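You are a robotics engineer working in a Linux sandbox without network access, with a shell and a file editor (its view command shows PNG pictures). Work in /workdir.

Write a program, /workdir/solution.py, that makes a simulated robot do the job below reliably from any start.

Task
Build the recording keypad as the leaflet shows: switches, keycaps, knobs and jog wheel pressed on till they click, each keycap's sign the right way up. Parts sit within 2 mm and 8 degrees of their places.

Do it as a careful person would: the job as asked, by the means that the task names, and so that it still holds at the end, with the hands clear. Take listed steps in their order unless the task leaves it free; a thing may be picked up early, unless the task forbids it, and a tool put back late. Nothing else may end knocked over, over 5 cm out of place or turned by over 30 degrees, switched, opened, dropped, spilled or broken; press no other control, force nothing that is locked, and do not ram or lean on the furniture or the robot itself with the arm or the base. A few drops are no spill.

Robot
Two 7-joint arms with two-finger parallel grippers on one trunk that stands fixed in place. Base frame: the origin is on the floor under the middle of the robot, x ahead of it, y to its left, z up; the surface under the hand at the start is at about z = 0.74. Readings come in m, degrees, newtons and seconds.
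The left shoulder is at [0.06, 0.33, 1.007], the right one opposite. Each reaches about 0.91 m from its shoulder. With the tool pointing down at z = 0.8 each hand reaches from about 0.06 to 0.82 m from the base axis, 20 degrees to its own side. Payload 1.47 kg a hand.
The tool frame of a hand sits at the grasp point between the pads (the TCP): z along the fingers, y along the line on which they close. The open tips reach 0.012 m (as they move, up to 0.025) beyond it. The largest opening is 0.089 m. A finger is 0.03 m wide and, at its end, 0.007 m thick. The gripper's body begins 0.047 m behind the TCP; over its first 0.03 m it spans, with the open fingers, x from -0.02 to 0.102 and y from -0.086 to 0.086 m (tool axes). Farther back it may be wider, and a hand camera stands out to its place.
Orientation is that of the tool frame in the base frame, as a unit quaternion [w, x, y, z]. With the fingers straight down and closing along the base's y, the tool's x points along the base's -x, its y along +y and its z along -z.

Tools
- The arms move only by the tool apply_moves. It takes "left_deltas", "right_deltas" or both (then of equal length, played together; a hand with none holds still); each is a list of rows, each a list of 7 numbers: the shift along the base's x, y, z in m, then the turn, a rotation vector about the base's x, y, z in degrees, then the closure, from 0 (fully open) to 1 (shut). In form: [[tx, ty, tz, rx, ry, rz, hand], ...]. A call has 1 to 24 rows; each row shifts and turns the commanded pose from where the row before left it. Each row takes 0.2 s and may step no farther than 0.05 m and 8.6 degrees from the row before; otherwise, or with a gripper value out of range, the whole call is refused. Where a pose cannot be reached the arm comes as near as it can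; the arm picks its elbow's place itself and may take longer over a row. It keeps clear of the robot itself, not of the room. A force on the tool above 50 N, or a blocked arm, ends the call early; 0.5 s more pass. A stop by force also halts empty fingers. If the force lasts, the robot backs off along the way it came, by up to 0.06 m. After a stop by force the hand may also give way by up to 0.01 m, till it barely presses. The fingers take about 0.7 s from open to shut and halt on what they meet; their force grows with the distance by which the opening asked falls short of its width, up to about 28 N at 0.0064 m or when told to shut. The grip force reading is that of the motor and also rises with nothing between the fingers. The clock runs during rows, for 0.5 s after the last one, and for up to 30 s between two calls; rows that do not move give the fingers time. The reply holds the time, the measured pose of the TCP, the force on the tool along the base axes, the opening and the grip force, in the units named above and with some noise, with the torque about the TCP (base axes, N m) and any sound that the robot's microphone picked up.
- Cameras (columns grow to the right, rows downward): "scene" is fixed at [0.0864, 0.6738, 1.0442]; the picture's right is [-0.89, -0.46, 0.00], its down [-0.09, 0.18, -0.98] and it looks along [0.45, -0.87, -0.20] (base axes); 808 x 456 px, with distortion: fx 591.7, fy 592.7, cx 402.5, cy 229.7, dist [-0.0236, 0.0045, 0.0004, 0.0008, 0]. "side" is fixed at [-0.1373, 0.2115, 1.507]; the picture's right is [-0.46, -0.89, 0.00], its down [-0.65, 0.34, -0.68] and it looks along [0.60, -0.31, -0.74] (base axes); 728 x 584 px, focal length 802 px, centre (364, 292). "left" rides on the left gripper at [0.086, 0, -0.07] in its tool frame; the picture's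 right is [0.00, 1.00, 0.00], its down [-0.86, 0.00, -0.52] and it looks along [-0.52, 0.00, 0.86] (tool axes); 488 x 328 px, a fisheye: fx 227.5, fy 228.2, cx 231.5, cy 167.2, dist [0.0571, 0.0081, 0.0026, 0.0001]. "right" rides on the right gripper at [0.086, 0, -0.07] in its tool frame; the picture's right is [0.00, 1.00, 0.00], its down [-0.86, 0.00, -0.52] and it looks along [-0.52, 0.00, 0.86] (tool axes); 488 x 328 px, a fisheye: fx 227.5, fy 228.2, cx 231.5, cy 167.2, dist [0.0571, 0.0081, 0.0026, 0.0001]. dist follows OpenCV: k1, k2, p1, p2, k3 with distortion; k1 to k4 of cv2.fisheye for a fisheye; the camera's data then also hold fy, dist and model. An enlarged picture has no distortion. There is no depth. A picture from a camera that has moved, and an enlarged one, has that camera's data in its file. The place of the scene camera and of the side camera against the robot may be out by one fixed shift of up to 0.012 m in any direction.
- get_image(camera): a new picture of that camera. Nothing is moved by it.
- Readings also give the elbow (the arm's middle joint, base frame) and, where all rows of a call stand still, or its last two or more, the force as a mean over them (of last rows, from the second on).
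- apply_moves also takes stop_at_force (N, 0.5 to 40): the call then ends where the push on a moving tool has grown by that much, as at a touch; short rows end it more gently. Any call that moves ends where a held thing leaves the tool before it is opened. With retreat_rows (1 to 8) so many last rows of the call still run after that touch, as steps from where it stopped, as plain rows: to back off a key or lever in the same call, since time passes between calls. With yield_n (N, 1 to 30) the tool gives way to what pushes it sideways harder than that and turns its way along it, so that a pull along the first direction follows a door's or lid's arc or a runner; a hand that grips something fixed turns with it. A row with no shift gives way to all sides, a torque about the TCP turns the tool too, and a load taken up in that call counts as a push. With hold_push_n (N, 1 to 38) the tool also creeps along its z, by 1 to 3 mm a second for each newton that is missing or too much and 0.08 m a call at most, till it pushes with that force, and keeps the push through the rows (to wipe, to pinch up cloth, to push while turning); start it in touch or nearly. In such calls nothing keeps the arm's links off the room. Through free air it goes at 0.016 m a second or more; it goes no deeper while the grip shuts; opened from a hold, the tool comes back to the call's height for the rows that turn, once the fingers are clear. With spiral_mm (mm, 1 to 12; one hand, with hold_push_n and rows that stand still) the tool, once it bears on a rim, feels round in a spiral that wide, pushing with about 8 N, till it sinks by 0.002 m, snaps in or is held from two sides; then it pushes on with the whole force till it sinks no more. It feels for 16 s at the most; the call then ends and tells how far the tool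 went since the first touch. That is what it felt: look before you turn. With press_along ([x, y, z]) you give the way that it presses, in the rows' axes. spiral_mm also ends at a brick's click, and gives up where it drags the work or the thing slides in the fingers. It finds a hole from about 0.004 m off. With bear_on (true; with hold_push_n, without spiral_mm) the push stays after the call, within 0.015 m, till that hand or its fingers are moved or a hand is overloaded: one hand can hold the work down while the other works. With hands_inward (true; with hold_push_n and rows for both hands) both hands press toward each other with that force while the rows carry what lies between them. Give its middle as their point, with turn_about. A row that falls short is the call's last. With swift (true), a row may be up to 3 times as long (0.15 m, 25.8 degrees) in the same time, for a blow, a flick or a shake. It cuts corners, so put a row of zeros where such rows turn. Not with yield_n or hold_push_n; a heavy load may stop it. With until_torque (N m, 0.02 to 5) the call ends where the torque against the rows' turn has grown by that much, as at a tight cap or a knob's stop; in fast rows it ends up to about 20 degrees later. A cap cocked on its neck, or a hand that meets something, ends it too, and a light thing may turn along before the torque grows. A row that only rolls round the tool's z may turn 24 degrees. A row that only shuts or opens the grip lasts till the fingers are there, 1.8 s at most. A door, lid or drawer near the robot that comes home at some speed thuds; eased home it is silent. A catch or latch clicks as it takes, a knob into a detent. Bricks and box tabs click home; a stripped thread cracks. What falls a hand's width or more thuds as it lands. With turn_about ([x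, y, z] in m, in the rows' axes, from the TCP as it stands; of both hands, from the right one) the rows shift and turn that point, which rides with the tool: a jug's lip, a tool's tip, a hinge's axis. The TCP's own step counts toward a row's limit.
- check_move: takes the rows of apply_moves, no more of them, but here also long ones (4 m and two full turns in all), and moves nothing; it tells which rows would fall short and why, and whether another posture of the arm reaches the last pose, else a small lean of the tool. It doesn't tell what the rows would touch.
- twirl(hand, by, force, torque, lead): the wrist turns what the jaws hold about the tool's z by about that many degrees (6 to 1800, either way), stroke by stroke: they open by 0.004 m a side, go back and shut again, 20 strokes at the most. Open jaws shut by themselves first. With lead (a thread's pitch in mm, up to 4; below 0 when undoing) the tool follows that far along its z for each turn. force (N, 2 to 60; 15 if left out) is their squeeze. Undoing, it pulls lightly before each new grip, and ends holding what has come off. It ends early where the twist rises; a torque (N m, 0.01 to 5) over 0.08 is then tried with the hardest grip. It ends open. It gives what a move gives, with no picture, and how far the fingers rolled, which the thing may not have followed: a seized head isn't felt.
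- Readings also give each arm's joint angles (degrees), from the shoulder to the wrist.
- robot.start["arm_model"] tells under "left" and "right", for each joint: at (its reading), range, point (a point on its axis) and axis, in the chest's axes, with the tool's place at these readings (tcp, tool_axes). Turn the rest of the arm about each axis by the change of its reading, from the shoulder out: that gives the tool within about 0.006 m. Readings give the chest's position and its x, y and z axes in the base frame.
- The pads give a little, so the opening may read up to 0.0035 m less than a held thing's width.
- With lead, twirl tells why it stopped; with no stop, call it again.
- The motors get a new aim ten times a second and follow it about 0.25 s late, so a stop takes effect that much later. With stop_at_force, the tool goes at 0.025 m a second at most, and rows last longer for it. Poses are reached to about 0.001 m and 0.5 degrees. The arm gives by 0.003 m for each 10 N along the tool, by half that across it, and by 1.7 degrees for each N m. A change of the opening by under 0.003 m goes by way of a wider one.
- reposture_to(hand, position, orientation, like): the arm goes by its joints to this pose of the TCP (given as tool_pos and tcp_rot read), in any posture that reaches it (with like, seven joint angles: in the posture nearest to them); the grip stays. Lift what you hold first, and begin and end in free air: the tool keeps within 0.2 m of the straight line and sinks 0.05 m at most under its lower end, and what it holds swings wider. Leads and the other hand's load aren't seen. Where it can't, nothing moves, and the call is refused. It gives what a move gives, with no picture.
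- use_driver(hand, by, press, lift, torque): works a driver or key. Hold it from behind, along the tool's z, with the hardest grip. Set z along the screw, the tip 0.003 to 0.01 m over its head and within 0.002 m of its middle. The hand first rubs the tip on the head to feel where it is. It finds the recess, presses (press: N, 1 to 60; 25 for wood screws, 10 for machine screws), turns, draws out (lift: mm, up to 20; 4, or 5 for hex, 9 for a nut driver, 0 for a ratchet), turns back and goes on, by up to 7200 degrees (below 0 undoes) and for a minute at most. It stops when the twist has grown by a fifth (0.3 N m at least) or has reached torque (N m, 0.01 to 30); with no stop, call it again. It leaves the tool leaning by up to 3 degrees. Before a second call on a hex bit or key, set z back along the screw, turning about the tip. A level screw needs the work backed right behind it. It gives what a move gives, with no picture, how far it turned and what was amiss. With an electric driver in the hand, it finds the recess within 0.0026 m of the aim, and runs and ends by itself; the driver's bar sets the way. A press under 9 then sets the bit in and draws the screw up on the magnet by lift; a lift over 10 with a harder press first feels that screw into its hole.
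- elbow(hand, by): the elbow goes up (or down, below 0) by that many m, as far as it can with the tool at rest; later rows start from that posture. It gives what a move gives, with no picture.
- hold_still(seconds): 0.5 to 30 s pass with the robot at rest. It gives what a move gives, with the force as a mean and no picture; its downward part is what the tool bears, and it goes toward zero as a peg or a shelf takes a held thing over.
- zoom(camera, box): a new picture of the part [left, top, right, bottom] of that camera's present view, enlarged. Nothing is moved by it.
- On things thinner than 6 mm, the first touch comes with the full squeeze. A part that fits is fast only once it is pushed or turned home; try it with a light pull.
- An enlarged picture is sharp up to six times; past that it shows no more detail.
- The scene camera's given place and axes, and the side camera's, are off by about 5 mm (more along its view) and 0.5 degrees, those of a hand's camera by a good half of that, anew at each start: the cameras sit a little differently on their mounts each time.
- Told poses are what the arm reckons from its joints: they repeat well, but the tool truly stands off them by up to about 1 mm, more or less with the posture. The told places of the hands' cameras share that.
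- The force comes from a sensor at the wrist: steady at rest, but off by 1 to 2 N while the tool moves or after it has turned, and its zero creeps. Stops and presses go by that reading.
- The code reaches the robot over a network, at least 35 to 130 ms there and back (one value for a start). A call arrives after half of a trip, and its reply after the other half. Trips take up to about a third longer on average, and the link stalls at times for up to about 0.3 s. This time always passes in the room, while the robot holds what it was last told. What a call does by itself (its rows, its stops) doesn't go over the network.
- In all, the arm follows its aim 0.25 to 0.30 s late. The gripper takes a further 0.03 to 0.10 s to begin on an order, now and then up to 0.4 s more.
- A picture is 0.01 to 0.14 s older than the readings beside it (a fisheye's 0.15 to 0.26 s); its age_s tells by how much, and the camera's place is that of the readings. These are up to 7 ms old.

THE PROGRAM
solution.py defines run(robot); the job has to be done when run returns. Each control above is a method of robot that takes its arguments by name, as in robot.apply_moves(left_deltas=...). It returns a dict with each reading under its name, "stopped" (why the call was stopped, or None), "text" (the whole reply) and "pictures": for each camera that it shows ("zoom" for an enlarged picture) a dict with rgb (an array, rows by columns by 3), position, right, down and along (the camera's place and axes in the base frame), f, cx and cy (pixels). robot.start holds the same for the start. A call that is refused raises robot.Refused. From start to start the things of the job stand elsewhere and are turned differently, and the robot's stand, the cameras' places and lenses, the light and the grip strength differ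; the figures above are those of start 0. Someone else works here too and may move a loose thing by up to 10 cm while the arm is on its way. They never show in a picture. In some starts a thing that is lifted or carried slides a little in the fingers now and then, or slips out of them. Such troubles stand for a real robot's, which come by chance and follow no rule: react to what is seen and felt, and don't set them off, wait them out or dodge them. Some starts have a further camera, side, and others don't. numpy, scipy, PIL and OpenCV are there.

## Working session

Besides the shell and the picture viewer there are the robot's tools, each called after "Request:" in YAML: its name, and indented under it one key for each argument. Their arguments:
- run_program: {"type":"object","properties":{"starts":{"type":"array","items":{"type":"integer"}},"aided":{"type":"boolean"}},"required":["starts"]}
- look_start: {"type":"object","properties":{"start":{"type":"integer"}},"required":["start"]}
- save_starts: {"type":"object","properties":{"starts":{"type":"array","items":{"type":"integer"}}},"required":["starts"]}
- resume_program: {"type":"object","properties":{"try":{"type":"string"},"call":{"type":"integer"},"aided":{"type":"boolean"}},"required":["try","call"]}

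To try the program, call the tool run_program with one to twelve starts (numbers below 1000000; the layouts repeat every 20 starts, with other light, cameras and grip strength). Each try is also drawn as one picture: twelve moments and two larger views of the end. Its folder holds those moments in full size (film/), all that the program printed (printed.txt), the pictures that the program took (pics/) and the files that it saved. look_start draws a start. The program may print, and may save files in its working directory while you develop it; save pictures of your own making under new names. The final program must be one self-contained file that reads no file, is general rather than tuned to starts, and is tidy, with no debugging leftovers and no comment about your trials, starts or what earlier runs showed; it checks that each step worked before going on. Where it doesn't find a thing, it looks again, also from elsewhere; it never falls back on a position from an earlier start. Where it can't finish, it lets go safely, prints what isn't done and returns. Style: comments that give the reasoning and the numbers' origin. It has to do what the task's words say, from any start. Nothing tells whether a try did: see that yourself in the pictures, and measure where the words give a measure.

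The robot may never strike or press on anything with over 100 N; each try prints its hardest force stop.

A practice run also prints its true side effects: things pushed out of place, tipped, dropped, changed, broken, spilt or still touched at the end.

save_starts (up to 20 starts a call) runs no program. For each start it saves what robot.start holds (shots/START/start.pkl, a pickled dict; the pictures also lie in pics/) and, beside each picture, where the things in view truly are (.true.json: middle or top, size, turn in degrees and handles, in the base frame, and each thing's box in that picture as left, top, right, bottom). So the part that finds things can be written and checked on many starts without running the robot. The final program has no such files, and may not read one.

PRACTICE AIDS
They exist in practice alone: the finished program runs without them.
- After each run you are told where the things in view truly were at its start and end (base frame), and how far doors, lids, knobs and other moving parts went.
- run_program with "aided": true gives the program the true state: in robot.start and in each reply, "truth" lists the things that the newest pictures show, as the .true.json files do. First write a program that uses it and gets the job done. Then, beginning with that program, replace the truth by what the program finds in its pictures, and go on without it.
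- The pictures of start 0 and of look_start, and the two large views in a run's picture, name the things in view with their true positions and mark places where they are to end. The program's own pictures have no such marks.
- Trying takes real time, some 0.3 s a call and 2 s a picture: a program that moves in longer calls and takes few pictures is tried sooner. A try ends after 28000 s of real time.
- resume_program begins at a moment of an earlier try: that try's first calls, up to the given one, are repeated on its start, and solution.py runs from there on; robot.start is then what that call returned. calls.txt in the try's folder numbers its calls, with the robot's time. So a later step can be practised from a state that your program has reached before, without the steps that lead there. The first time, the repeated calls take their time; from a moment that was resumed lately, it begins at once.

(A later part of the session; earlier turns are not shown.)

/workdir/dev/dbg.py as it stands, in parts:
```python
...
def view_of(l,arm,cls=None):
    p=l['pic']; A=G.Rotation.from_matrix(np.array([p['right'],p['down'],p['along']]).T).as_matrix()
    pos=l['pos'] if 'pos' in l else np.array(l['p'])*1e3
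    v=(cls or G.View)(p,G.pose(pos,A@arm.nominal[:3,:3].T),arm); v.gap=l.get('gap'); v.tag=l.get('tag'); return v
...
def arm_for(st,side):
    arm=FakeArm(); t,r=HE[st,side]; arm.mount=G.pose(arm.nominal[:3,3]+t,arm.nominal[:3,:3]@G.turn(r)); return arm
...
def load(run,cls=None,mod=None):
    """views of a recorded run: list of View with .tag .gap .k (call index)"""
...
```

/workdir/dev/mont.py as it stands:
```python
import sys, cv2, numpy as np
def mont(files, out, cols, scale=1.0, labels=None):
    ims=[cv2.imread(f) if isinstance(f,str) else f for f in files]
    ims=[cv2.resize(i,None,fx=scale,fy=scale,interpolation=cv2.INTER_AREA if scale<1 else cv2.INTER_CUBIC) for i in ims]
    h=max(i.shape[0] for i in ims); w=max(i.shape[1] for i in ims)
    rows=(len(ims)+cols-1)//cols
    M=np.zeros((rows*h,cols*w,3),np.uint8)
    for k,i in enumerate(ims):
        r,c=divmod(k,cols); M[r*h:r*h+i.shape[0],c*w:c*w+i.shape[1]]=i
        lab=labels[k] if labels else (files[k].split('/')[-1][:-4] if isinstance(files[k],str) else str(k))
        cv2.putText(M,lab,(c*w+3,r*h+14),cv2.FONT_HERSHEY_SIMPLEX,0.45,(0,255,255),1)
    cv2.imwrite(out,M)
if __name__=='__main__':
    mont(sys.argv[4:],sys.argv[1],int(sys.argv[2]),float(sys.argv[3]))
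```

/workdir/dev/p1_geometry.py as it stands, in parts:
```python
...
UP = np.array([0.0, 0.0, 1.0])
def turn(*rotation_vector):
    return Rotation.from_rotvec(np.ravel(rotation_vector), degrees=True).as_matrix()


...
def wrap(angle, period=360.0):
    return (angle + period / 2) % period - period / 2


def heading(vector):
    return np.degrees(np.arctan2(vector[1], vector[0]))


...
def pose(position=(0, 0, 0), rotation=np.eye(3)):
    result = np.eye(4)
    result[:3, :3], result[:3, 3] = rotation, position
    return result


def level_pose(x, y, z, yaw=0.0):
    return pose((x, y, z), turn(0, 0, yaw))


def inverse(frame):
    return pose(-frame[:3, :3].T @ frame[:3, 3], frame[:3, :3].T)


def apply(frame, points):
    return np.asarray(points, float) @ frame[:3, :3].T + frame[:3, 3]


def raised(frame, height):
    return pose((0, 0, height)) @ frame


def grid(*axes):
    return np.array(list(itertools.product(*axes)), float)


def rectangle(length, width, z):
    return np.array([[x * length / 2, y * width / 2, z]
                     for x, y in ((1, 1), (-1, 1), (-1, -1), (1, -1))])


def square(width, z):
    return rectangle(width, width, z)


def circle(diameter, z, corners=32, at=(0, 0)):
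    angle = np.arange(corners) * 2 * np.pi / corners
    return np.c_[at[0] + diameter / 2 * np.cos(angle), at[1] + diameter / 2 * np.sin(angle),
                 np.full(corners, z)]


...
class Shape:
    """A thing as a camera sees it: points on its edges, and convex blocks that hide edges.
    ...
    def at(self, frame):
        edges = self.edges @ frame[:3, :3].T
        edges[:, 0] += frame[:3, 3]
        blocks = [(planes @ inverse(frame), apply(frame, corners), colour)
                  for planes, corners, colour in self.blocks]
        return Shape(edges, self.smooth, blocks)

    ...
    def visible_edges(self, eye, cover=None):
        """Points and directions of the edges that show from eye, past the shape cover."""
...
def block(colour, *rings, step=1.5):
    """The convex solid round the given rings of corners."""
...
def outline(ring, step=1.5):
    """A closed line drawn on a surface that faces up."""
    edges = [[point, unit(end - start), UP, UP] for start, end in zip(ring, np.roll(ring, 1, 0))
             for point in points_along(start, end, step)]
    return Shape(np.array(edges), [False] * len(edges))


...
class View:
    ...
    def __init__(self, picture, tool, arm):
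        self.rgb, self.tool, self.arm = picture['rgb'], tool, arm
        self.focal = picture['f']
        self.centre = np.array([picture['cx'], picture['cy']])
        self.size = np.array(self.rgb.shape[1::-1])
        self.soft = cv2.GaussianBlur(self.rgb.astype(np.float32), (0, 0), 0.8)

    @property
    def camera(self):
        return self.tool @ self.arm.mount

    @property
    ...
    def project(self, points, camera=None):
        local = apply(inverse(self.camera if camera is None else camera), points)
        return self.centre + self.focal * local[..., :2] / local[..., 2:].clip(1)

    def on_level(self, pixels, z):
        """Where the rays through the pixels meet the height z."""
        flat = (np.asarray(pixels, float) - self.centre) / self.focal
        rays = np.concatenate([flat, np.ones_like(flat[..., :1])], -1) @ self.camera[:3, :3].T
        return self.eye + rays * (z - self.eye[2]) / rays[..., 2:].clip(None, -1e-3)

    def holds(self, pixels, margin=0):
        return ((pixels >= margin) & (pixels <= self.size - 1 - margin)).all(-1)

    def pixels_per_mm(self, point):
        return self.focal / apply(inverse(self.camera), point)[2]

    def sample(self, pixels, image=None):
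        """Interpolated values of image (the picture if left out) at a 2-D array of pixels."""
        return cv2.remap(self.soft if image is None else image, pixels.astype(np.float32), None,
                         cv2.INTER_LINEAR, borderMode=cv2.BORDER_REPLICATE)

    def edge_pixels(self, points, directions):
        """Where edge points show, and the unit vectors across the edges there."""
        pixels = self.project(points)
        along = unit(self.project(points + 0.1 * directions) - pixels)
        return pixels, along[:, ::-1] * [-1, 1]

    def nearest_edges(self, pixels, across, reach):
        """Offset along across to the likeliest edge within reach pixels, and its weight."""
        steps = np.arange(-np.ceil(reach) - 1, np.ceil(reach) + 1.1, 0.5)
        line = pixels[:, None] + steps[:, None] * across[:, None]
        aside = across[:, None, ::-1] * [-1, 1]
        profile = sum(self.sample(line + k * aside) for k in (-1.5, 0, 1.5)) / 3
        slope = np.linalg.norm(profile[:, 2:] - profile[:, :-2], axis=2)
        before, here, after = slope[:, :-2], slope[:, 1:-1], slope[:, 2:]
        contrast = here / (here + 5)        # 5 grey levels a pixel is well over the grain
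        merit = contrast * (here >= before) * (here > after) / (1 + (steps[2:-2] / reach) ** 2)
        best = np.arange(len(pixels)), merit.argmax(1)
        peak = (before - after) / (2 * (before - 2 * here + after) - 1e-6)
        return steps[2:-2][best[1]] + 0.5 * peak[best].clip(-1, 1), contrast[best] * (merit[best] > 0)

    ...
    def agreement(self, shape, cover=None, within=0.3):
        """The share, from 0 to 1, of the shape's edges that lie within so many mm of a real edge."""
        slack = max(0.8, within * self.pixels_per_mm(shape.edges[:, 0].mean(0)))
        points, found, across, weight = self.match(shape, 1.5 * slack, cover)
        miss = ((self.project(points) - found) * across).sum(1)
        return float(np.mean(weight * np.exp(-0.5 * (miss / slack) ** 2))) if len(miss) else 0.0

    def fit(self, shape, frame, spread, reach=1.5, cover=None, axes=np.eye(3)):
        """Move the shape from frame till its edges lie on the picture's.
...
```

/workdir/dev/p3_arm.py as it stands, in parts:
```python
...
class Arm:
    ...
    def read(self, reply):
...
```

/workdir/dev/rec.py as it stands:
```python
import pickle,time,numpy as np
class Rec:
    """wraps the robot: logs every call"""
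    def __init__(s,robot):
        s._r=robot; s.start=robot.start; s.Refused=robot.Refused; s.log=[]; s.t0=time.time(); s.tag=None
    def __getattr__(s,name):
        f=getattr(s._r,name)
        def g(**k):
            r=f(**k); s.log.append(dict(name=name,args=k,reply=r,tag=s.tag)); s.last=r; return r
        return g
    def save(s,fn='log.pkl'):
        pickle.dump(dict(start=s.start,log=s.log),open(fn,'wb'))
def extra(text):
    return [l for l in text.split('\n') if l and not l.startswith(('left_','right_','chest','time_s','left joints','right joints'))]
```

View /workdir/view/a.png

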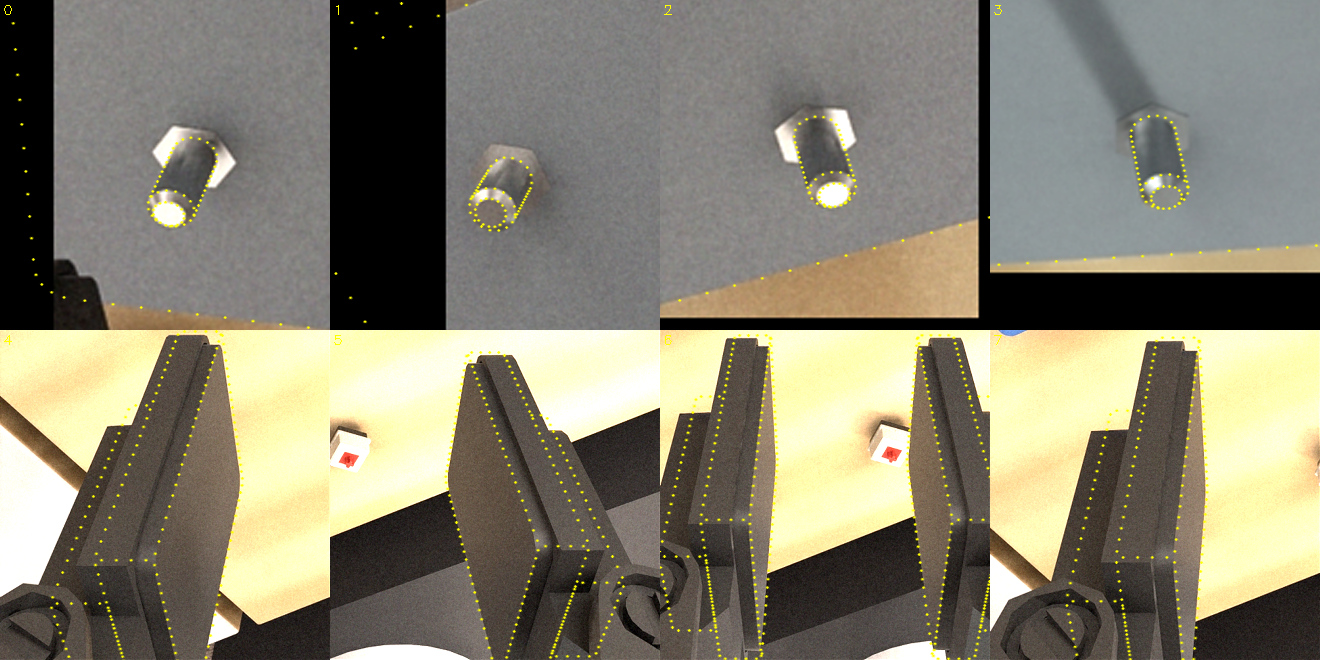

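```bash
cd /workdir
cat > dev/p2_parts.py <<'E'
from p1_geometry import *  # DEV

# ---------------------------------------------------------------------------
# The kit. Sizes were measured in close pictures and agree with the jaws'
# readings. A part's frame is at the middle of its foot; the case's is at the
# middle of its top plate, with x toward the wheel and y toward the knobs.
# ---------------------------------------------------------------------------

TABLE = 740.0
PLATE = TABLE + 22.0
TRAY_POCKET, TRAY_TOP = TABLE + 5.0, TABLE + 13.3


def rounded(length, width, radius, z):
    return np.concatenate([circle(2 * radius, z, 12, corner[:2])
                           for corner in rectangle(length - 2 * radius, width - 2 * radius, z)])


BAR = rectangle(9.6, 2.0, 0)[:, :2] - [0, 4.2]
# Outlines of the signs, the right way up as on the leaflet.
SIGNS = {
    'orange': [[(-1.1, 5.3), (-5.5, 2.1), (-1.1, -1.1), (-1.1, 1.4), (2.2, 1.4), (3.5, 0.2), (3.5, -1.8),
                (2.2, -3.0), (-2.3, -3.0), (-2.3, -4.5), (2.8, -4.5), (5.0, -2.5), (5.0, 0.9), (2.8, 2.9),
                (-1.1, 2.9)]],
    'purple': [[(4.9, 2.2), (-2.1, 5.1), (-3.6, 5.1), (-3.6, -5.4), (-2.1, -5.4), (-2.1, -0.6)]],
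    'yellow': [[(-1.2, 5.1), (-4.2, -4.6), (4.2, -4.6), (2.1, 2.2), (0.5, -3.0), (-0.5, -2.7), (1.3, 3.2),
                (1.7, 3.2), (1.2, 5.1)]],
    'white': [[(0.9, 5.1), (-0.6, 5.1), (-0.6, -1.3), (-1.8, -1.1), (-3.2, -1.6), (-4.2, -3.0), (-3.3, -4.5),
               (-1.6, -5.0), (0.1, -4.4), (0.9, -3.2), (0.9, 2.1), (4.8, 2.1)]],
    'blue': [[(-5.4, 0), (0, -3.8), (0, 3.8)], [(-0.3, 0), (4.7, -3.8), (4.7, 3.8)]],
    'black': [square(6.7, 0)[:, :2] + [0, 1.8], BAR],
    'green': [[(4.6, 0), (-3.2, 4.5), (-3.2, -4.5)]],
    'red': [circle(7.3, 0, 16, (0, 1.9))[:, :2], BAR],
}


class Kind:
    """One sort of part.

    width is what the jaws read on it, hold the height above its foot for the
    finger tips, seat the height of its foot over the plate when it is home,
    period the turn after which it looks the same (0: round), and tilts those
    at which it can rest on a level surface.
    """

    def __init__(self, name, colour, body, width, hold, seat, period, tilts, sign=()):
        self.name, self.colour, self.body, self.sign = name, colour, body, sign
        self.width, self.hold, self.seat, self.period, self.tilts = width, hold, seat, period, tilts
        self.height = body.corners[:, 2].max()
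        self.middle = UP * self.height / 2
        self.shape = sum((outline(np.c_[line, np.full(len(line), self.height)]) for line in sign), body)

    def resting(self, middle, floor, yaw, tilt):
        """Its frame when it rests on the height floor, with its middle over the given point."""
        frame = pose((*middle[:2], 0), turn(0, 0, yaw) @ turn(0, tilt, 0)) @ pose(-self.middle)
        return raised(frame, floor - apply(frame, self.body.corners)[:, 2].min())


def keycap(colour):
    body = block(colour, rounded(17.9, 17.9, 1.5, 0), rounded(17.9, 17.9, 1.5, 7.6), rounded(15.7, 15.7, 1.5, 11))
    body += outline(square(6.2, 0)).at(pose(rotation=turn(180, 0, 0)))         # the socket's mouth
    return Kind(colour + ' keycap', colour, body, 17.7, 3.2, 7.7, 360, (0, 90, 180), SIGNS[colour])


def knob(name, colour, diameter, height):
    body = block(colour, circle(diameter, 0), circle(diameter, height - 1.2), circle(diameter - 1.8, height))
    body += outline(circle(8.4, 0, 16)).at(pose(rotation=turn(180, 0, 0)))     # the bore's mouth
    return Kind(name, colour, body, diameter - 0.3, 5.0, 0.2, 0, (0, 90, 180))


SWITCH = Kind(
    'switch', 'white',
    block('black', circle(4, 0, 12), circle(4, 2.8, 12))
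    + block('black', square(10.7, 2.8), square(13.7, 4.3), square(13.7, 8.3))
    + block('white', square(15.6, 8.3), square(15.6, 9.4))
    + block('white', square(14.1, 9.4), square(13.8, 15))
    + block('red', rectangle(4, 1.3, 15), rectangle(4, 1.3, 19))
    + block('red', rectangle(1.3, 4, 15), rectangle(1.3, 4, 19))
    + outline(square(6.9, 15)),
    14.1, 10.9, -8.3, 90, (0, 99, 79, 41, 141, 180))

CASE_BODY = block('grey', rounded(195.6, 139.6, 5, TABLE - PLATE), rounded(195.6, 139.6, 5, 0), step=4)
HOLE = outline(square(14.14, 0), 2)
SHAFT = block('grey', circle(6, 0, 16), circle(6, 11, 16), circle(4, 12.1, 16))


class Slot:
    """A place on the case: what goes there, what shows while it is empty, and what must be in first."""

    def __init__(self, kind, x, y, bare=Shape(), under=None):
        self.kind, self.bare, self.under = kind, bare.at(pose((x, y, 0))), under
        self.frame = pose((x, y, kind.seat))
        self.filled = False


def leaflet_steps():
    """The slots in the leaflet's three steps, as its picture from above shows them."""
    holes = [(x, y) for y in (-1, -46) for x in (-72, -47, -22, 3)]
    switches = [Slot(SWITCH, x, y, HOLE) for x, y in holes]
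    keycaps = [Slot(keycap(colour), x, y, under=switch) for colour, (x, y), switch in zip(SIGNS, holes, switches)]
    knobs = [Slot(knob(colour + ' knob', colour, 18, 17.3), x, 47, SHAFT)
             for colour, x in (('gold', -68), ('teal', -26), ('pink', 16))]
    return switches, keycaps, knobs + [Slot(knob('jog wheel', 'white', 44, 15.7), 60, -22, SHAFT)]


# ---------------------------------------------------------------------------
# Telling the parts in a picture
# ---------------------------------------------------------------------------

# Colours as (log red/green, log blue/green), counted from white. Each camera is
# balanced on the table's wood, the one colour that is always in view.
TINTS = {'wood': (0.13, -0.27), 'grey': (-0.08, 0.12), 'white': (0.03, -0.03), 'black': (0.02, -0.03),
         'red': (0.93, -0.1), 'orange': (0.53, -0.73), 'gold': (0.21, -0.77), 'yellow': (0.13, -0.99),
         'green': (-0.5, -0.46), 'teal': (-1.2, 0.0), 'blue': (-0.32, 0.46), 'purple': (0.33, 0.56),
         'pink': (0.51, 0.14)}


def wood_colour(views):
    pixels = np.concatenate([view.soft[::4, ::4].reshape(-1, 3) for view in views])
    red, green, blue = pixels.T
    return np.median(pixels[(red > 1.25 * blue) & (green > blue) & (green > 60)], axis=0)


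def likeness(view, pixels, colour):
    """How well, from 0 to 1, the view shows the named colour at a 2-D array of pixels."""
    def above(values, limit, softness):
        return 0.5 + 0.5 * np.tanh((values - limit) / softness)

    logs = np.log((view.sample(pixels) + 8) / (view.arm.wood + 8))     # 8 keeps dark grain in bounds
    light = logs[..., 1]
    tint = logs[..., ::2] - logs[..., 1:2] + TINTS['wood']
    wanted = np.array(TINTS[colour])
    strength = np.linalg.norm(wanted)
    if strength < 0.2:
        neutral = np.exp(-0.5 * ((tint - wanted) ** 2).sum(-1) / 0.13 ** 2)
        if colour == 'black':
            return np.sqrt(neutral) * above(-light, 0.35, 0.25)
        return neutral * above(light, -0.45 if colour == 'white' else -0.9, 0.25)
    along, across = tint @ wanted / strength, tint @ (wanted[::-1] * [-1, 1]) / strength
    if colour == 'wood':        # sheen pales the wood and shade deepens it
        return above(-abs(across), -0.1, 0.02) * above(-abs(along - 0.34), -0.2, 0.02) * above(light, -1.0, 0.1)
    return np.exp(-0.5 * (np.arctan2(across, along) / 0.25) ** 2) * above(along, 0.62 * strength, 0.1)


def colour_match(view, shape, cover):
    """How well the picture shows each block's colour inside that block's outline."""
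    labels = np.zeros(view.rgb.shape[:2], np.uint8)
    blocks = sorted(shape.blocks, key=lambda b: -np.linalg.norm(b[1].mean(0) - view.eye)) + cover.blocks
    for number, (_, corners, _) in enumerate(blocks, 1):
        cv2.fillConvexPoly(labels, cv2.convexHull(view.project(corners).round().astype(np.int32)), number)
    shares = [np.zeros(1)]
    for number, (_, _, colour) in enumerate(blocks[:len(shape.blocks)], 1):
        pixels = np.argwhere(labels[::2, ::2] == number)[:32000, ::-1] * 2
        if len(pixels):
            shares.append(likeness(view, pixels[None], colour)[0])
    return np.concatenate(shares).mean()


def sign_match(view, kind, frame):
    """Correlation of a keycap's top, taken to be at frame, with its sign."""
    drawn = np.zeros((130, 130), np.uint8)                  # 13 mm square, 10 pixels a mm
    for line in kind.sign:
        cv2.fillPoly(drawn, [np.round(np.array(line)[:, ::-1] * 10 + 64.5).astype(np.int32)], 255)
    steps = (np.arange(130) - 64.5) / 10
    seen = view.sample(view.project(apply(frame, grid(steps, steps, [kind.height])))[None]).sum(-1)
    drawn = cv2.GaussianBlur(drawn, (0, 0), 3)
    dark_sign = kind.colour in ('orange', 'yellow', 'white')
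    return np.corrcoef(drawn.ravel(), seen.ravel() * (-1 if dark_sign else 1))[0, 1]


def tilt_of(frame):
    return np.degrees(np.arccos(np.clip(frame[2, 2], -1, 1)))


def merit(view, kind, frame, cover):
    """How sure it is, from 0 to 1, that a part of this kind is at frame: edges, colour and sign."""
    shape = kind.shape if tilt_of(frame) < 45 else kind.body
    score = view.agreement(shape.at(frame), cover) * min(1.0, 0.2 + 2 * colour_match(view, shape.at(frame), cover))
    if kind.sign:               # without the sign to go by, there is less to be sure of
        score *= np.clip(sign_match(view, kind, frame), 0, 1) ** 2 if shape is kind.shape else 0.7
    return score


def slide_into_place(view, shape, frames, radius, grain, cover):
    """Shift each frame, level and by up to radius mm, to where the shape's edges fit best.

    The picture is shrunk to about grain mm a pixel and split by edge direction,
    so that all shifts are scored at once. Returns (score, frame), best first.
    """
    middle = apply(frames[0], shape.corners.mean(0))
    shrink = min(1.0, 1 / (grain * view.pixels_per_mm(middle)))
    small = cv2.resize(view.soft, None, fx=shrink, fy=shrink, interpolation=cv2.INTER_AREA)
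    by_row, by_column = np.gradient(small, axis=(0, 1))
    slopes = np.array([np.linalg.norm(np.cos(a) * by_column + np.sin(a) * by_row, axis=2)
                       for a in np.arange(12) * np.pi / 12])
    slopes = (slopes - np.roll(slopes, 6, axis=0)).clip(0)
    # Edges stand out from their surroundings; the saturation keeps strong ones from ruling.
    slopes = slopes / (slopes + 4 + 0.5 * ndimage.uniform_filter(slopes, (1, 5, 5)))
    reach = int(np.ceil(radius * view.pixels_per_mm(middle) * shrink))
    slopes = np.pad(slopes, ((0, 0), (reach, reach), (reach, reach)))
    windows = np.lib.stride_tricks.sliding_window_view(slopes, (2 * reach + 1,) * 2, axis=(1, 2))
    results = []
    for frame in frames:
        pixels, across = view.edge_pixels(*shape.at(frame).visible_edges(view.eye, cover))
        seen = view.holds(pixels, 1 / shrink)
        if seen.sum() >= 12:
            column, row = np.round((pixels[seen] + 0.5) * shrink - 0.5).astype(int).T
            direction = np.round(np.arctan2(*across[seen].T[::-1]) * 12 / np.pi).astype(int) % 12
            scores = windows[direction, row, column].mean(0)
            best = np.array(np.unravel_index(scores.argmax(), scores.shape))[::-1]
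            there = view.on_level(view.project(middle) + (best - reach) / shrink, middle[2])
            results.append((scores.max(), pose(there - middle) @ frame))
    return sorted(results, key=lambda result: -result[0])


SURE, LIKELY = 0.5, 0.25        # real parts score 0.5 to 0.8, other things under 0.2


def locate(view, kind, near, floors, radius, cover=Shape()):
    """The best (merit, frame) for a part of this kind resting on one of the floors, around near."""
    best = 0.0, None
    for tilt, floor in itertools.product(kind.tilts, floors):
        period = 360 if tilt % 180 else kind.period if tilt == 0 else min(kind.period, 90)
        shape = kind.shape if tilt == 0 else kind.body
        middle = view.on_level(view.project(near), floor + kind.height / 2)
        frames = [kind.resting(middle, floor, yaw, tilt) for yaw in range(0, max(period, 1), 8 if tilt else 6)]
        spread = np.array([1.5, 1.5, 0.3, 0, 0, 5 if period else 0])
        for _, frame in slide_into_place(view, shape, frames, radius, 0.5, cover)[:3]:
            frame = view.fit(shape, frame, spread, 1.0, cover)
            best = max(best, (merit(view, kind, frame, cover), frame), key=lambda result: result[0])
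        if best[0] > SURE:
            break
    return best
E
cat > /tmp/t1.py <<'E'
import sys,time; sys.path.insert(0,'/workdir/dev')
from dbg import *
from p2_parts import *
d,arms,V=load('009_start8')
for s,a in arms.items():
    a.mount=inverse(pose([0,0,0],arm_for(8,s).nominal[:3,:3]@a.told_mount[:3,:3].T))@arm_for(8,s).mount
    a.wood=np.array({'left':[153,124,88.],'right':[170,143,105.]}[s])
K={s.kind.name:s.kind for st in leaflet_steps() for s in st}
name={'switch':'switch','lying':'switch','wheel':'jog wheel'}
for i,v in enumerate(V[:38]):
    k=K[name.get(v.tag) or (v.tag+' knob' if v.tag+' knob' in K else v.tag+' keycap')]
    near=v.on_level(v.size/2,748); t0=time.time()
    m,f=locate(v,k,near,[TABLE],10); t=time.time()-t0
    others=''
    if i in (0,6,9,13,14,15,17,26,28,32,34):
        o=[(round(locate(v,q,near,[TABLE],10)[0],2),n) for n,q in K.items() if q is not k and (q.colour in('white','black','gold','yellow','orange','red','pink'))]; others=sorted(o)[::-1][:2]
    print(i,v.tag,round(m,2),apply(f,k.middle).round(1),round(heading(f[:3,0]),1),round(tilt_of(f)),'col',round(colour_match(v,k.shape.at(f),Shape()),2),k.sign and [round(float(sign_match(v,k,f@level_pose(0,0,0,90*j))),2) for j in range(4)],round(t,2),others)
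E
python /tmp/t1.py | sed 's/np.float64//g'
```

```text
0 switch 0.69 [498.3 272.1 749.5] 51.7 0 col 0.74 () 0.05 [(0.35, 'white keycap'), ((0.35), 'jog wheel')]
1 switch 0.69 [499.  272.1 749.5] 51.9 0 col 0.76 () 0.04 
2 switch 0.68 [498.8 272.5 749.5] 51.6 0 col 0.64 () 0.04 
3 switch 0.7 [498.4 272.6 749.5] 51.5 0 col 0.71 () 0.04 
4 switch 0.68 [498.3 272.7 749.4] 51.5 0 col 0.61 () 0.05 
5 switch 0.71 [498.5 272.3 749.5] 51.7 0 col 0.75 () 0.04 
6 lying 0.65 [445.1 336.  747.7] -80.7 99 col 0.73 () 0.12 [((0.35), 'jog wheel'), (0.29, 'white keycap')]
7 lying 0.67 [445.4 336.3 747.7] -81.1 99 col 0.7 () 0.13 
8 lying 0.66 [445.4 336.2 747.7] -80.6 99 col 0.83 () 0.13 
9 teal 0.66 [492.9 187.8 748.6] 0.0 0 col 0.72 () 0.01 [((0.13), 'pink knob'), ((0.13), 'gold knob')]
10 teal 0.67 [493.  187.9 748.6] 0.0 0 col 0.72 () 0.01 
11 teal 0.72 [492.8 187.9 748.6] 0.0 0 col 0.72 () 0.01 
12 teal 0.75 [492.9 187.8 748.6] 0.0 0 col 0.75 () 0.01 
13 pink 0.73 [505.9 336.5 748.6] 0.0 0 col 0.62 () 0.01 [((0.22), 'red keycap'), ((0.17), 'switch')]
14 gold 0.74 [542.7 234.9 748.6] 0.0 0 col 0.93 () 0.01 [(0.32, 'yellow keycap'), ((0.28), 'orange keycap')]
15 white 0.71 [299.4  59.4 745.5] 65.6 0 col 0.76 [0.96, -0.14, 0.79, -0.14] 0.07 [(0.43, 'switch'), (0.38, 'jog wheel')]
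16 white 0.71 [299.6  59.2 745.5] 65.5 0 col 0.87 [0.96, -0.17, 0.79, -0.18] 0.07 
17 red 0.76 [307.5 -46.8 745.5] -144.9 0 col 0.81 [0.97, 0.17, 0.43, 0.16] 0.07 [((0.27), 'pink knob'), ((0.19), 'switch')]
18 red 0.78 [307.8 -46.9 745.5] -144.7 0 col 0.81 [0.97, 0.16, 0.42, 0.16] 0.07 
19 red 0.73 [307.3 -47.  745.5] -144.8 0 col 0.82 [0.98, 0.17, 0.42, 0.17] 0.07 
20 red 0.74 [307.4 -46.8 745.5] -144.8 0 col 0.86 [0.99, 0.17, 0.43, 0.17] 0.07 
21 red 0.74 [307.6 -46.8 745.5] -144.8 0 col 0.75 [0.98, 0.17, 0.42, 0.16] 0.07 
22 purple 0.7 [ 336.8 -124.1  745.5] -147.7 0 col 0.85 [0.97, 0.3, -0.11, 0.33] 0.07 
23 purple 0.74 [ 336.9 -124.1  745.5] -147.4 0 col 0.83 [0.97, 0.28, -0.08, 0.33] 0.07 
24 blue 0.78 [ 368.9 -168.9  745.5] 72.8 0 col 0.81 [0.98, 0.31, 0.58, 0.33] 0.07 
25 blue 0.78 [ 368.9 -168.7  745.5] 72.6 0 col 0.81 [0.98, 0.31, 0.57, 0.31] 0.07 
26 black 0.77 [ 305.1 -226.7  745.5] 91.6 0 col 0.79 [0.98, 0.17, 0.6, 0.16] 0.07 [(0.37, 'switch'), ((0.21), 'white keycap')]
27 black 0.75 [ 305.  -226.8  745.5] 91.7 0 col 0.8 [0.97, 0.17, 0.6, 0.16] 0.07 
28 orange 0.7 [ 337.  -296.1  745.5] -162.8 0 col 0.87 [0.97, 0.25, 0.18, 0.26] 0.07 [((0.42), 'gold knob'), ((0.15), 'yellow keycap')]
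29 orange 0.65 [ 337.1 -296.   745.5] -162.9 0 col 0.81 [0.94, 0.22, 0.14, 0.23] 0.06 
30 green 0.79 [ 491.9 -223.8  745.5] -85.8 0 col 0.83 [0.98, 0.71, 0.62, 0.71] 0.06 
31 green 0.76 [ 492.1 -223.7  745.5] -85.8 0 col 0.81 [0.98, 0.72, 0.6, 0.67] 0.06 
32 yellow 0.72 [602.8 -38.7 745.5] -62.2 0 col 0.86 [0.97, 0.29, 0.48, 0.28] 0.06 [(0.37, 'gold knob'), ((0.18), 'orange keycap')]
33 yellow 0.7 [603.1 -38.5 745.5] -62.3 0 col 0.88 [0.97, 0.3, 0.49, 0.31] 0.07 
34 wheel 0.71 [ 619.6 -277.2  748. ] 0.0 0 col 0.76 () 0.02 [(0.28, 'switch'), (0.22, 'white keycap')]
35 wheel 0.7 [ 619.6 -277.9  748. ] 0.0 0 col 0.74 () 0.02 
36 wheel 0.74 [ 619.3 -277.8  748. ] 0.0 0 col 0.71 () 0.02 
37 wheel 0.71 [ 619.6 -277.8  747.9] 0.0 0 col 0.6 () 0.02 
```

```bash
cd /workdir; python - <<'E'
s=open('dev/p1_geometry.py').read()
s=s.replace("""(0, 0), 0.8)

    @property
    def camera""","""(0, 0), 0.8)
        # Most of a picture is plain, so its median slope is the camera's grain.
        self.grain = np.median(np.linalg.norm(np.diff(self.soft[::4], axis=1), axis=2))

    @property
    def camera""")
s=s.replace("contrast = here / (here + 5)        # 5 grey levels a pixel is well over the grain","contrast = here ** 2 / (here ** 2 + (2.5 * self.grain + 0.5) ** 2)")
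s=s.replace("merit = contrast * (here >= before) * (here > after) / (1 + (steps[2:-2] / reach) ** 2)","merit = here ** 0.3 * contrast * (here >= before) * (here > after) / (1 + (steps[2:-2] / reach) ** 2)")
open('dev/p1_geometry.py','w').write(s)
E
python /tmp/t1.py | sed 's/np.float64//g' | awk '/\[\(/' | cut -c1-200
cat > dev/p4_table.py <<'E'
from p2_parts import *  # DEV

# ---------------------------------------------------------------------------
# What is on the table
# ---------------------------------------------------------------------------

CELL = 2.5                                          # maps of the table have cells of this size
MAP_X, MAP_Y = np.arange(150, 950, CELL), np.arange(-700, 700, CELL)
MAP_POINTS = grid(MAP_X, MAP_Y, [0]).reshape(len(MAP_X), len(MAP_Y), 3)


def cells(points):
    """Row and column in a map for each point."""
    index = np.round((np.asarray(points)[..., :2] - [MAP_X[0], MAP_Y[0]]) / CELL).astype(int)
    return index[..., 0].clip(0, len(MAP_X) - 1), index[..., 1].clip(0, len(MAP_Y) - 1)


def footprint(points, margin=0.0):
    """The cells inside the points' outline, or within margin of it."""
    mask = np.zeros(MAP_POINTS.shape[:2], np.uint8)
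    hull = cv2.convexHull(np.transpose(cells(points)[::-1]).astype(np.int32))
    cv2.fillConvexPoly(mask, hull, 1)
    return cv2.polylines(mask, [hull], True, 1, 1 + round(2 * margin / CELL)).astype(bool)


def colour_maps(views, colour, z):
    """For each view a map of the colour at height z, masked where the view does not reach."""
    maps = np.ma.masked_all((len(views), *MAP_POINTS.shape[:2]), np.float32)
    for layer, view in zip(maps, views):
        rows, columns = cells(view.on_level(grid([0, view.size[0]], [0, view.size[1]]), z))
        window = np.s_[rows.min():rows.max() + 1, columns.min():columns.max() + 1]
        pixels = view.project(MAP_POINTS[window] + z * UP)
        layer[window] = np.ma.array(likeness(view, pixels, colour), mask=~view.holds(pixels))
    return maps


def peaks(values, apart, least):
    """The map's local maxima, apart mm from each other, highest first."""
    top = (values == ndimage.maximum_filter(values, 2 * int(apart / CELL) + 1)) & (values > least)
    return MAP_POINTS[top][np.argsort(-values[top])]


def best_views(views, point):
    """The views that show all round the point, the nearest first."""
    showing = [view for view in views if view.holds(view.project(point), 14 * view.pixels_per_mm(point))]
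    return sorted(showing, key=lambda view: np.linalg.norm(view.eye - point))


class Part:
    def __init__(self, kind, frame, score):
        self.kind, self.frame, self.score = kind, frame, score

    @property
    def middle(self):
        return apply(self.frame, self.kind.middle)

    @property
    def upright(self):
        return tilt_of(self.frame) < 20

    @property
    def corners(self):
        return apply(self.frame, self.kind.body.corners)


class Table:
    """What is believed to stand where: the case, the loose parts, and the height of all the rest."""

    def __init__(self):
        self.steps = leaflet_steps()
        self.slots = [slot for step in self.steps for slot in step]
        self.case, self.parts = None, []
        self.tray = self.bare = self.clutter = None

    def case_shape(self):
        return sum((slot.kind.shape.at(slot.frame) if slot.filled else slot.bare for slot in self.slots), CASE_BODY)

    def fit_case(self, view, frame, radius, cover=Shape()):
        """(agreement, frame) of the case in one view, sought within radius mm of frame."""
        shape = self.case_shape()
        if radius > 2:
            for _, frame in slide_into_place(view, shape, [frame], radius, 1.2, cover):
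                frame = view.fit(shape, frame, np.array([3, 3, 3, 0, 0, 2]), 3.0, cover)
        frame = view.fit(shape, frame, np.array([2, 2, 2, 0.05, 0.05, 1]), 1.5, cover)
        return view.agreement(shape.at(frame), cover), frame

    def find_case(self, views, cover=Shape()):
        """Look for a grey rectangle with something else round it, and try the case there both ways."""
        grey = colour_maps(views, 'grey', PLATE).mean(0)
        grey = (grey - 0.3).filled(0).astype(np.float32)
        offsets = grid(*[np.arange(-56, 57) * CELL] * 2, [0])
        guesses = []
        for yaw in range(0, 180, 4):
            outside = (abs(offsets @ turn(0, 0, yaw))[:, :2] - [98, 70]).max(1).reshape(113, 113)
            inner, outer = (-20 < outside) & (outside < 0), (0 < outside) & (outside < 15)
            scores = cv2.filter2D(grey, -1, inner / inner.sum() - outer / outer.sum())
            guesses += [(scores[cells(point)], *point[:2], yaw) for point in peaks(scores, 50, 0.1)[:3]]
        fits, tried = [(0.0, None)], []
        for _, x, y, yaw in sorted(guesses, reverse=True):
            if len(tried) < 4 and all(np.hypot(x - a, y - b) > 30 or abs(wrap(yaw - c, 180)) > 10 for a, b, c in tried):
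                tried.append((x, y, yaw))
                for frame in level_pose(x, y, PLATE, yaw), level_pose(x, y, PLATE, yaw + 180):
                    fits += [self.fit_case(view, frame, 12, cover)
                             for view in best_views(views, apply(frame, [-35, -10, 0]))[:2]]
        score, frame = max(fits, key=lambda fit: fit[0])
        if score > CASE_SURE:
            self.case = level_pose(*frame[:2, 3], PLATE, heading(frame[:3, 0]))
        return score > CASE_SURE

    def floors(self, point):
        """The heights that a part near this point may rest on."""
        local = abs(apply(inverse(self.case), point)[:2]) - [98, 70]
        return ([TRAY_POCKET, TRAY_TOP] * bool(self.tray[cells(point)]) + [PLATE] * bool(local.max() < 5)
                + [TABLE] * bool(local.max() > -10))

    def find_parts(self, views):
        """Try the missing kinds at each small patch of their colour that lies on wood, tray or case."""
        wood = ndimage.binary_opening(colour_maps(views, 'wood', TABLE).max(0).filled(0) > 0.5, iterations=2)
        self.tray = np.zeros_like(wood)
        patches, _ = ndimage.label(colour_maps(views, 'blue', TRAY_TOP).mean(0).filled(0) > 0.4)
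        for patch in np.flatnonzero(np.bincount(patches.ravel())[1:] * CELL ** 2 > 4000) + 1:
            self.tray |= footprint(MAP_POINTS[patches == patch])
        case = footprint(CASE_BODY.at(self.case).corners, 5)
        ground = (wood | self.tray | case).astype(np.float32)
        seated = [apply(self.case, slot.frame[:3, 3]) for slot in self.slots if slot.filled]
        found = []
        for kind in {slot.kind.name: slot.kind for slot in self.slots}.values():
            size = int(0.8 * kind.width / CELL) | 1
            colour = colour_maps(views, kind.colour, TABLE + 12).mean(0).filled(0)
            standing_out = ndimage.uniform_filter(colour, size) - ndimage.uniform_filter(colour, 2 * size + 3)
            surround = ndimage.uniform_filter(ground, 2 * size + 11)
            for point in peaks(standing_out * (surround > 0.45), 12, 0.1) + (TABLE + 12) * UP:
                if all(np.linalg.norm((point - place)[:2]) > 12 for place in seated):
                    tries = [locate(view, kind, point, self.floors(point), 8) for view in best_views(views, point)[:2]]
                    found += [Part(kind, frame, score) for score, frame in tries if score > LIKELY]
        self.parts = []
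        for part in sorted(found, key=lambda part: -part.score):
            if all(np.linalg.norm((part.middle - other.middle)[:2]) > 0.45 * (part.kind.width + other.kind.width)
                   for other in self.parts):
                self.parts.append(part)
        self.map_clutter(wood, case)

    def map_clutter(self, wood, case):
        """Heights of all that is neither part nor case, judged from where no view saw bare wood."""
        self.bare = wood | case
        for part in self.parts:
            self.bare |= footprint(part.corners, 5)
        # In front of the table and beside it there is nothing to hit.
        on_table = np.maximum.accumulate(wood, axis=0) & np.maximum.accumulate(wood[:, ::-1], axis=1)[:, ::-1]
        taken = ndimage.binary_closing(~self.bare & ~self.tray & on_table, iterations=4)
        things, count = ndimage.label(taken)
        radius = ndimage.maximum(ndimage.distance_transform_edt(taken) * CELL, things, np.arange(count + 1))
        # A thing counts as twice as tall as it is wide, up to the leaflets' 250 mm.
        self.clutter = np.maximum(np.minimum(4 * radius, 250)[things] * taken, (TRAY_TOP - TABLE) * self.tray)

    def heights(self, without=None, case=True):
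        """A map of how high things reach."""
        heights = TABLE + self.clutter
        things = [part.corners for part in self.parts if part is not without]
        for corners in things + [corners for _, corners, _ in self.case_shape().at(self.case).blocks if case]:
            covered = footprint(corners)
            heights[covered] = heights[covered].clip(corners[:, 2].max())
        return heights


CASE_SURE = 0.45
E
cat > /tmp/t2.py <<'E'
import sys,time; sys.path.insert(0,'/workdir/dev')
from dbg import *
from p4_table import *
ims=[]
for st in (20,2,8):
    d=pickle.load(open(f'/workdir/runs/008_start{st}/log.pkl','rb')); V=[]
    for side in ('left','right'):
        arm=arm_for(st,side); v=[view_of(l,arm) for l in d['log'] if l['side']==side and l['tag']=='survey']; arm.wood=wood_colour(v); V+=v
    T=Table(); t0=time.time(); ok=T.find_case(V); t1=time.time(); T.find_parts(V); t2=time.time()
    print(st,ok,T.case[:3,3],heading(T.case[:3,0]),d['truth'][0]['centre'],d['truth'][0]['yaw'],round(t1-t0,1),round(t2-t1,1),len(T.parts))
    print('; '.join(f'{p.kind.name} {p.score:.2f} {p.middle.round()} t{tilt_of(p.frame):.0f}' for p in T.parts))
    H=T.heights()-TABLE; ims.append(cv2.applyColorMap((np.sqrt(H/250)*255).astype(np.uint8),cv2.COLORMAP_TURBO)[::-1,::-1].copy())
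mont(ims,'/workdir/view/a.png',2,1.2)
E
python /tmp/t2.py
```

```text
< truncated: earlier output is in /tmp/bash_jobs.1000/c579459ce17e/stdout >
lack keycap 0.49 [478. 395. 749.] t90; black keycap 0.49 [543. 396. 749.] t90; black keycap 0.49 [305. -36. 749.] t90; switch 0.48 [ 746. -342.  748.] t79; black keycap 0.48 [689. 396. 749.] t90; black keycap 0.48 [710. 396. 749.] t90; jog wheel 0.47 [ 798. -103.  762.] t90; white keycap 0.47 [ 556. -586.  749.] t90; blue keycap 0.47 [ 639. -397.  749.] t90; white keycap 0.47 [399.   9. 749.] t90; white keycap 0.46 [378.  10. 749.] t90; switch 0.46 [ 315. -122.  749.] t141; black keycap 0.45 [307. 342. 749.] t90; white keycap 0.45 [524.   3. 749.] t90; blue keycap 0.45 [474. 213. 749.] t90; black keycap 0.44 [308. 207. 749.] t90; jog wheel 0.44 [758. -82. 762.] t90; switch 0.44 [ 737. -394.  748.] t99; switch 0.43 [ 315. -154.  749.] t141; switch 0.43 [749. 317. 749.] t41; black keycap 0.42 [308. 112. 749.] t90; black keycap 0.42 [305. 183. 746.] t180; switch 0.42 [ 738. -516.  748.] t99; jog wheel 0.42 [762. 188. 762.] t90; jog wheel 0.42 [754.  53. 762.] t90; black keycap 0.42 [308. 277. 749.] t90; white keycap 0.41 [357.  11. 771.] t90; black keycap 0.41 [305. 310. 745.] t180; switch 0.40 [ 775. -344.  748.] t79; switch 0.40 [ 313. -179.  749.] t180; black keycap 0.40 [305.  89. 745.] t180; black keycap 0.40 [308. 128. 749.] t90; black keycap 0.40 [307. 360. 749.] t90; switch 0.40 [736.  77. 749.] t41; black keycap 0.39 [ 515. -552.  749.] t90; black keycap 0.39 [ 306. -193.  749.] t90; black keycap 0.39 [305.  42. 749.] t90; white keycap 0.39 [ 550. -561.  749.] t90; black keycap 0.39 [ 306. -357.  746.] t180; black keycap 0.39 [308. 238. 749.] t90; black keycap 0.39 [ 309. -263.  749.] t90; switch 0.38 [ 602. -505.  748.]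 t99; white keycap 0.38 [763. 323. 749.] t90; black keycap 0.37 [ 308. -237.  749.] t90; blue keycap 0.37 [477. 232. 749.] t90; blue keycap 0.37 [503. 246. 749.] t90; jog wheel 0.37 [753. -12. 762.] t90; jog wheel 0.37 [ 758. -442.  762.] t90; black keycap 0.36 [ 309. -283.  749.] t90; switch 0.36 [414.  26. 770.] t99; switch 0.36 [737. 136. 748.] t79; black keycap 0.36 [ 307. -321.  749.] t90; black keycap 0.35 [ 307. -540.  749.] t90; black keycap 0.35 [465. 109. 771.] t90; switch 0.35 [381. 126. 770.] t99; black keycap 0.34 [ 306. -516.  746.] t180; black keycap 0.34 [ 308. -425.  749.] t90; switch 0.34 [375.  70. 771.] t180; blue keycap 0.34 [474. 310. 749.] t90; black keycap 0.34 [ 309. -393.  749.] t90; red keycap 0.34 [ 463. -424.  749.] t90; switch 0.34 [400.  69. 771.] t141; switch 0.34 [389.  28. 770.] t79; switch 0.33 [383. 146. 748.] t79; switch 0.33 [424.  68. 771.] t141; black keycap 0.32 [ 306. -467.  745.] t180; black keycap 0.32 [ 306. -577.  749.] t90; jog wheel 0.31 [ 757. -585.  748.] t0; orange keycap 0.31 [ 572. -598.  746.] t180; switch 0.31 [ 798. -564.  748.] t99; switch 0.31 [417. 125. 770.] t79; black keycap 0.31 [ 755. -396.  745.] t180; white keycap 0.31 [ 660. -400.  749.] t90; switch 0.31 [747. 251. 749.] t41; switch 0.31 [356. 143. 748.] t79; black keycap 0.30 [ 305. -165.  749.] t90; switch 0.30 [424. 144. 748.] t79; black keycap 0.30 [ 306. -446.  746.] t180; switch 0.30 [736. -48. 749.] t41; black keycap 0.29 [515. 192. 749.] t90; black keycap 0.29 [505.  39. 771.] t90; white keycap 0.29 [ 814. -569.  749.] t90; switch 0.28 [ 547. -372.  748.] t99; switch 0.28 [ 804. -336.  748.] t79; jog wheel 0.28 [807. 338. 762.] t90; switch 0.28 [438.  26. 770.] t99; white keycap 0.28 [435.  10. 745.] t180; black keycap 0.28 [ 615. -523.  749.] t90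; black keycap 0.28 [ 824. -541.  749.] t90; red keycap 0.28 [ 483. -426.  749.] t90; jog wheel 0.27 [361. 105. 748.] t180; white keycap 0.27 [501.   3. 749.] t90; blue keycap 0.27 [550. 305. 754.] t90; black keycap 0.27 [488. 330. 749.] t90; black keycap 0.26 [305. -81. 749.] t90; switch 0.26 [539.  99. 770.] t99; switch 0.26 [ 654. -215.  749.] t141; switch 0.26 [361.  29. 770.] t79; switch 0.26 [354.  73. 748.] t99; blue keycap 0.26 [521. 311. 762.] t90; black keycap 0.26 [ 805. -536.  749.] t90; black keycap 0.25 [ 741. -493.  749.] t90
Still running in the background as job /tmp/bash_jobs.1000/c579459ce17e (pid 2309).
```

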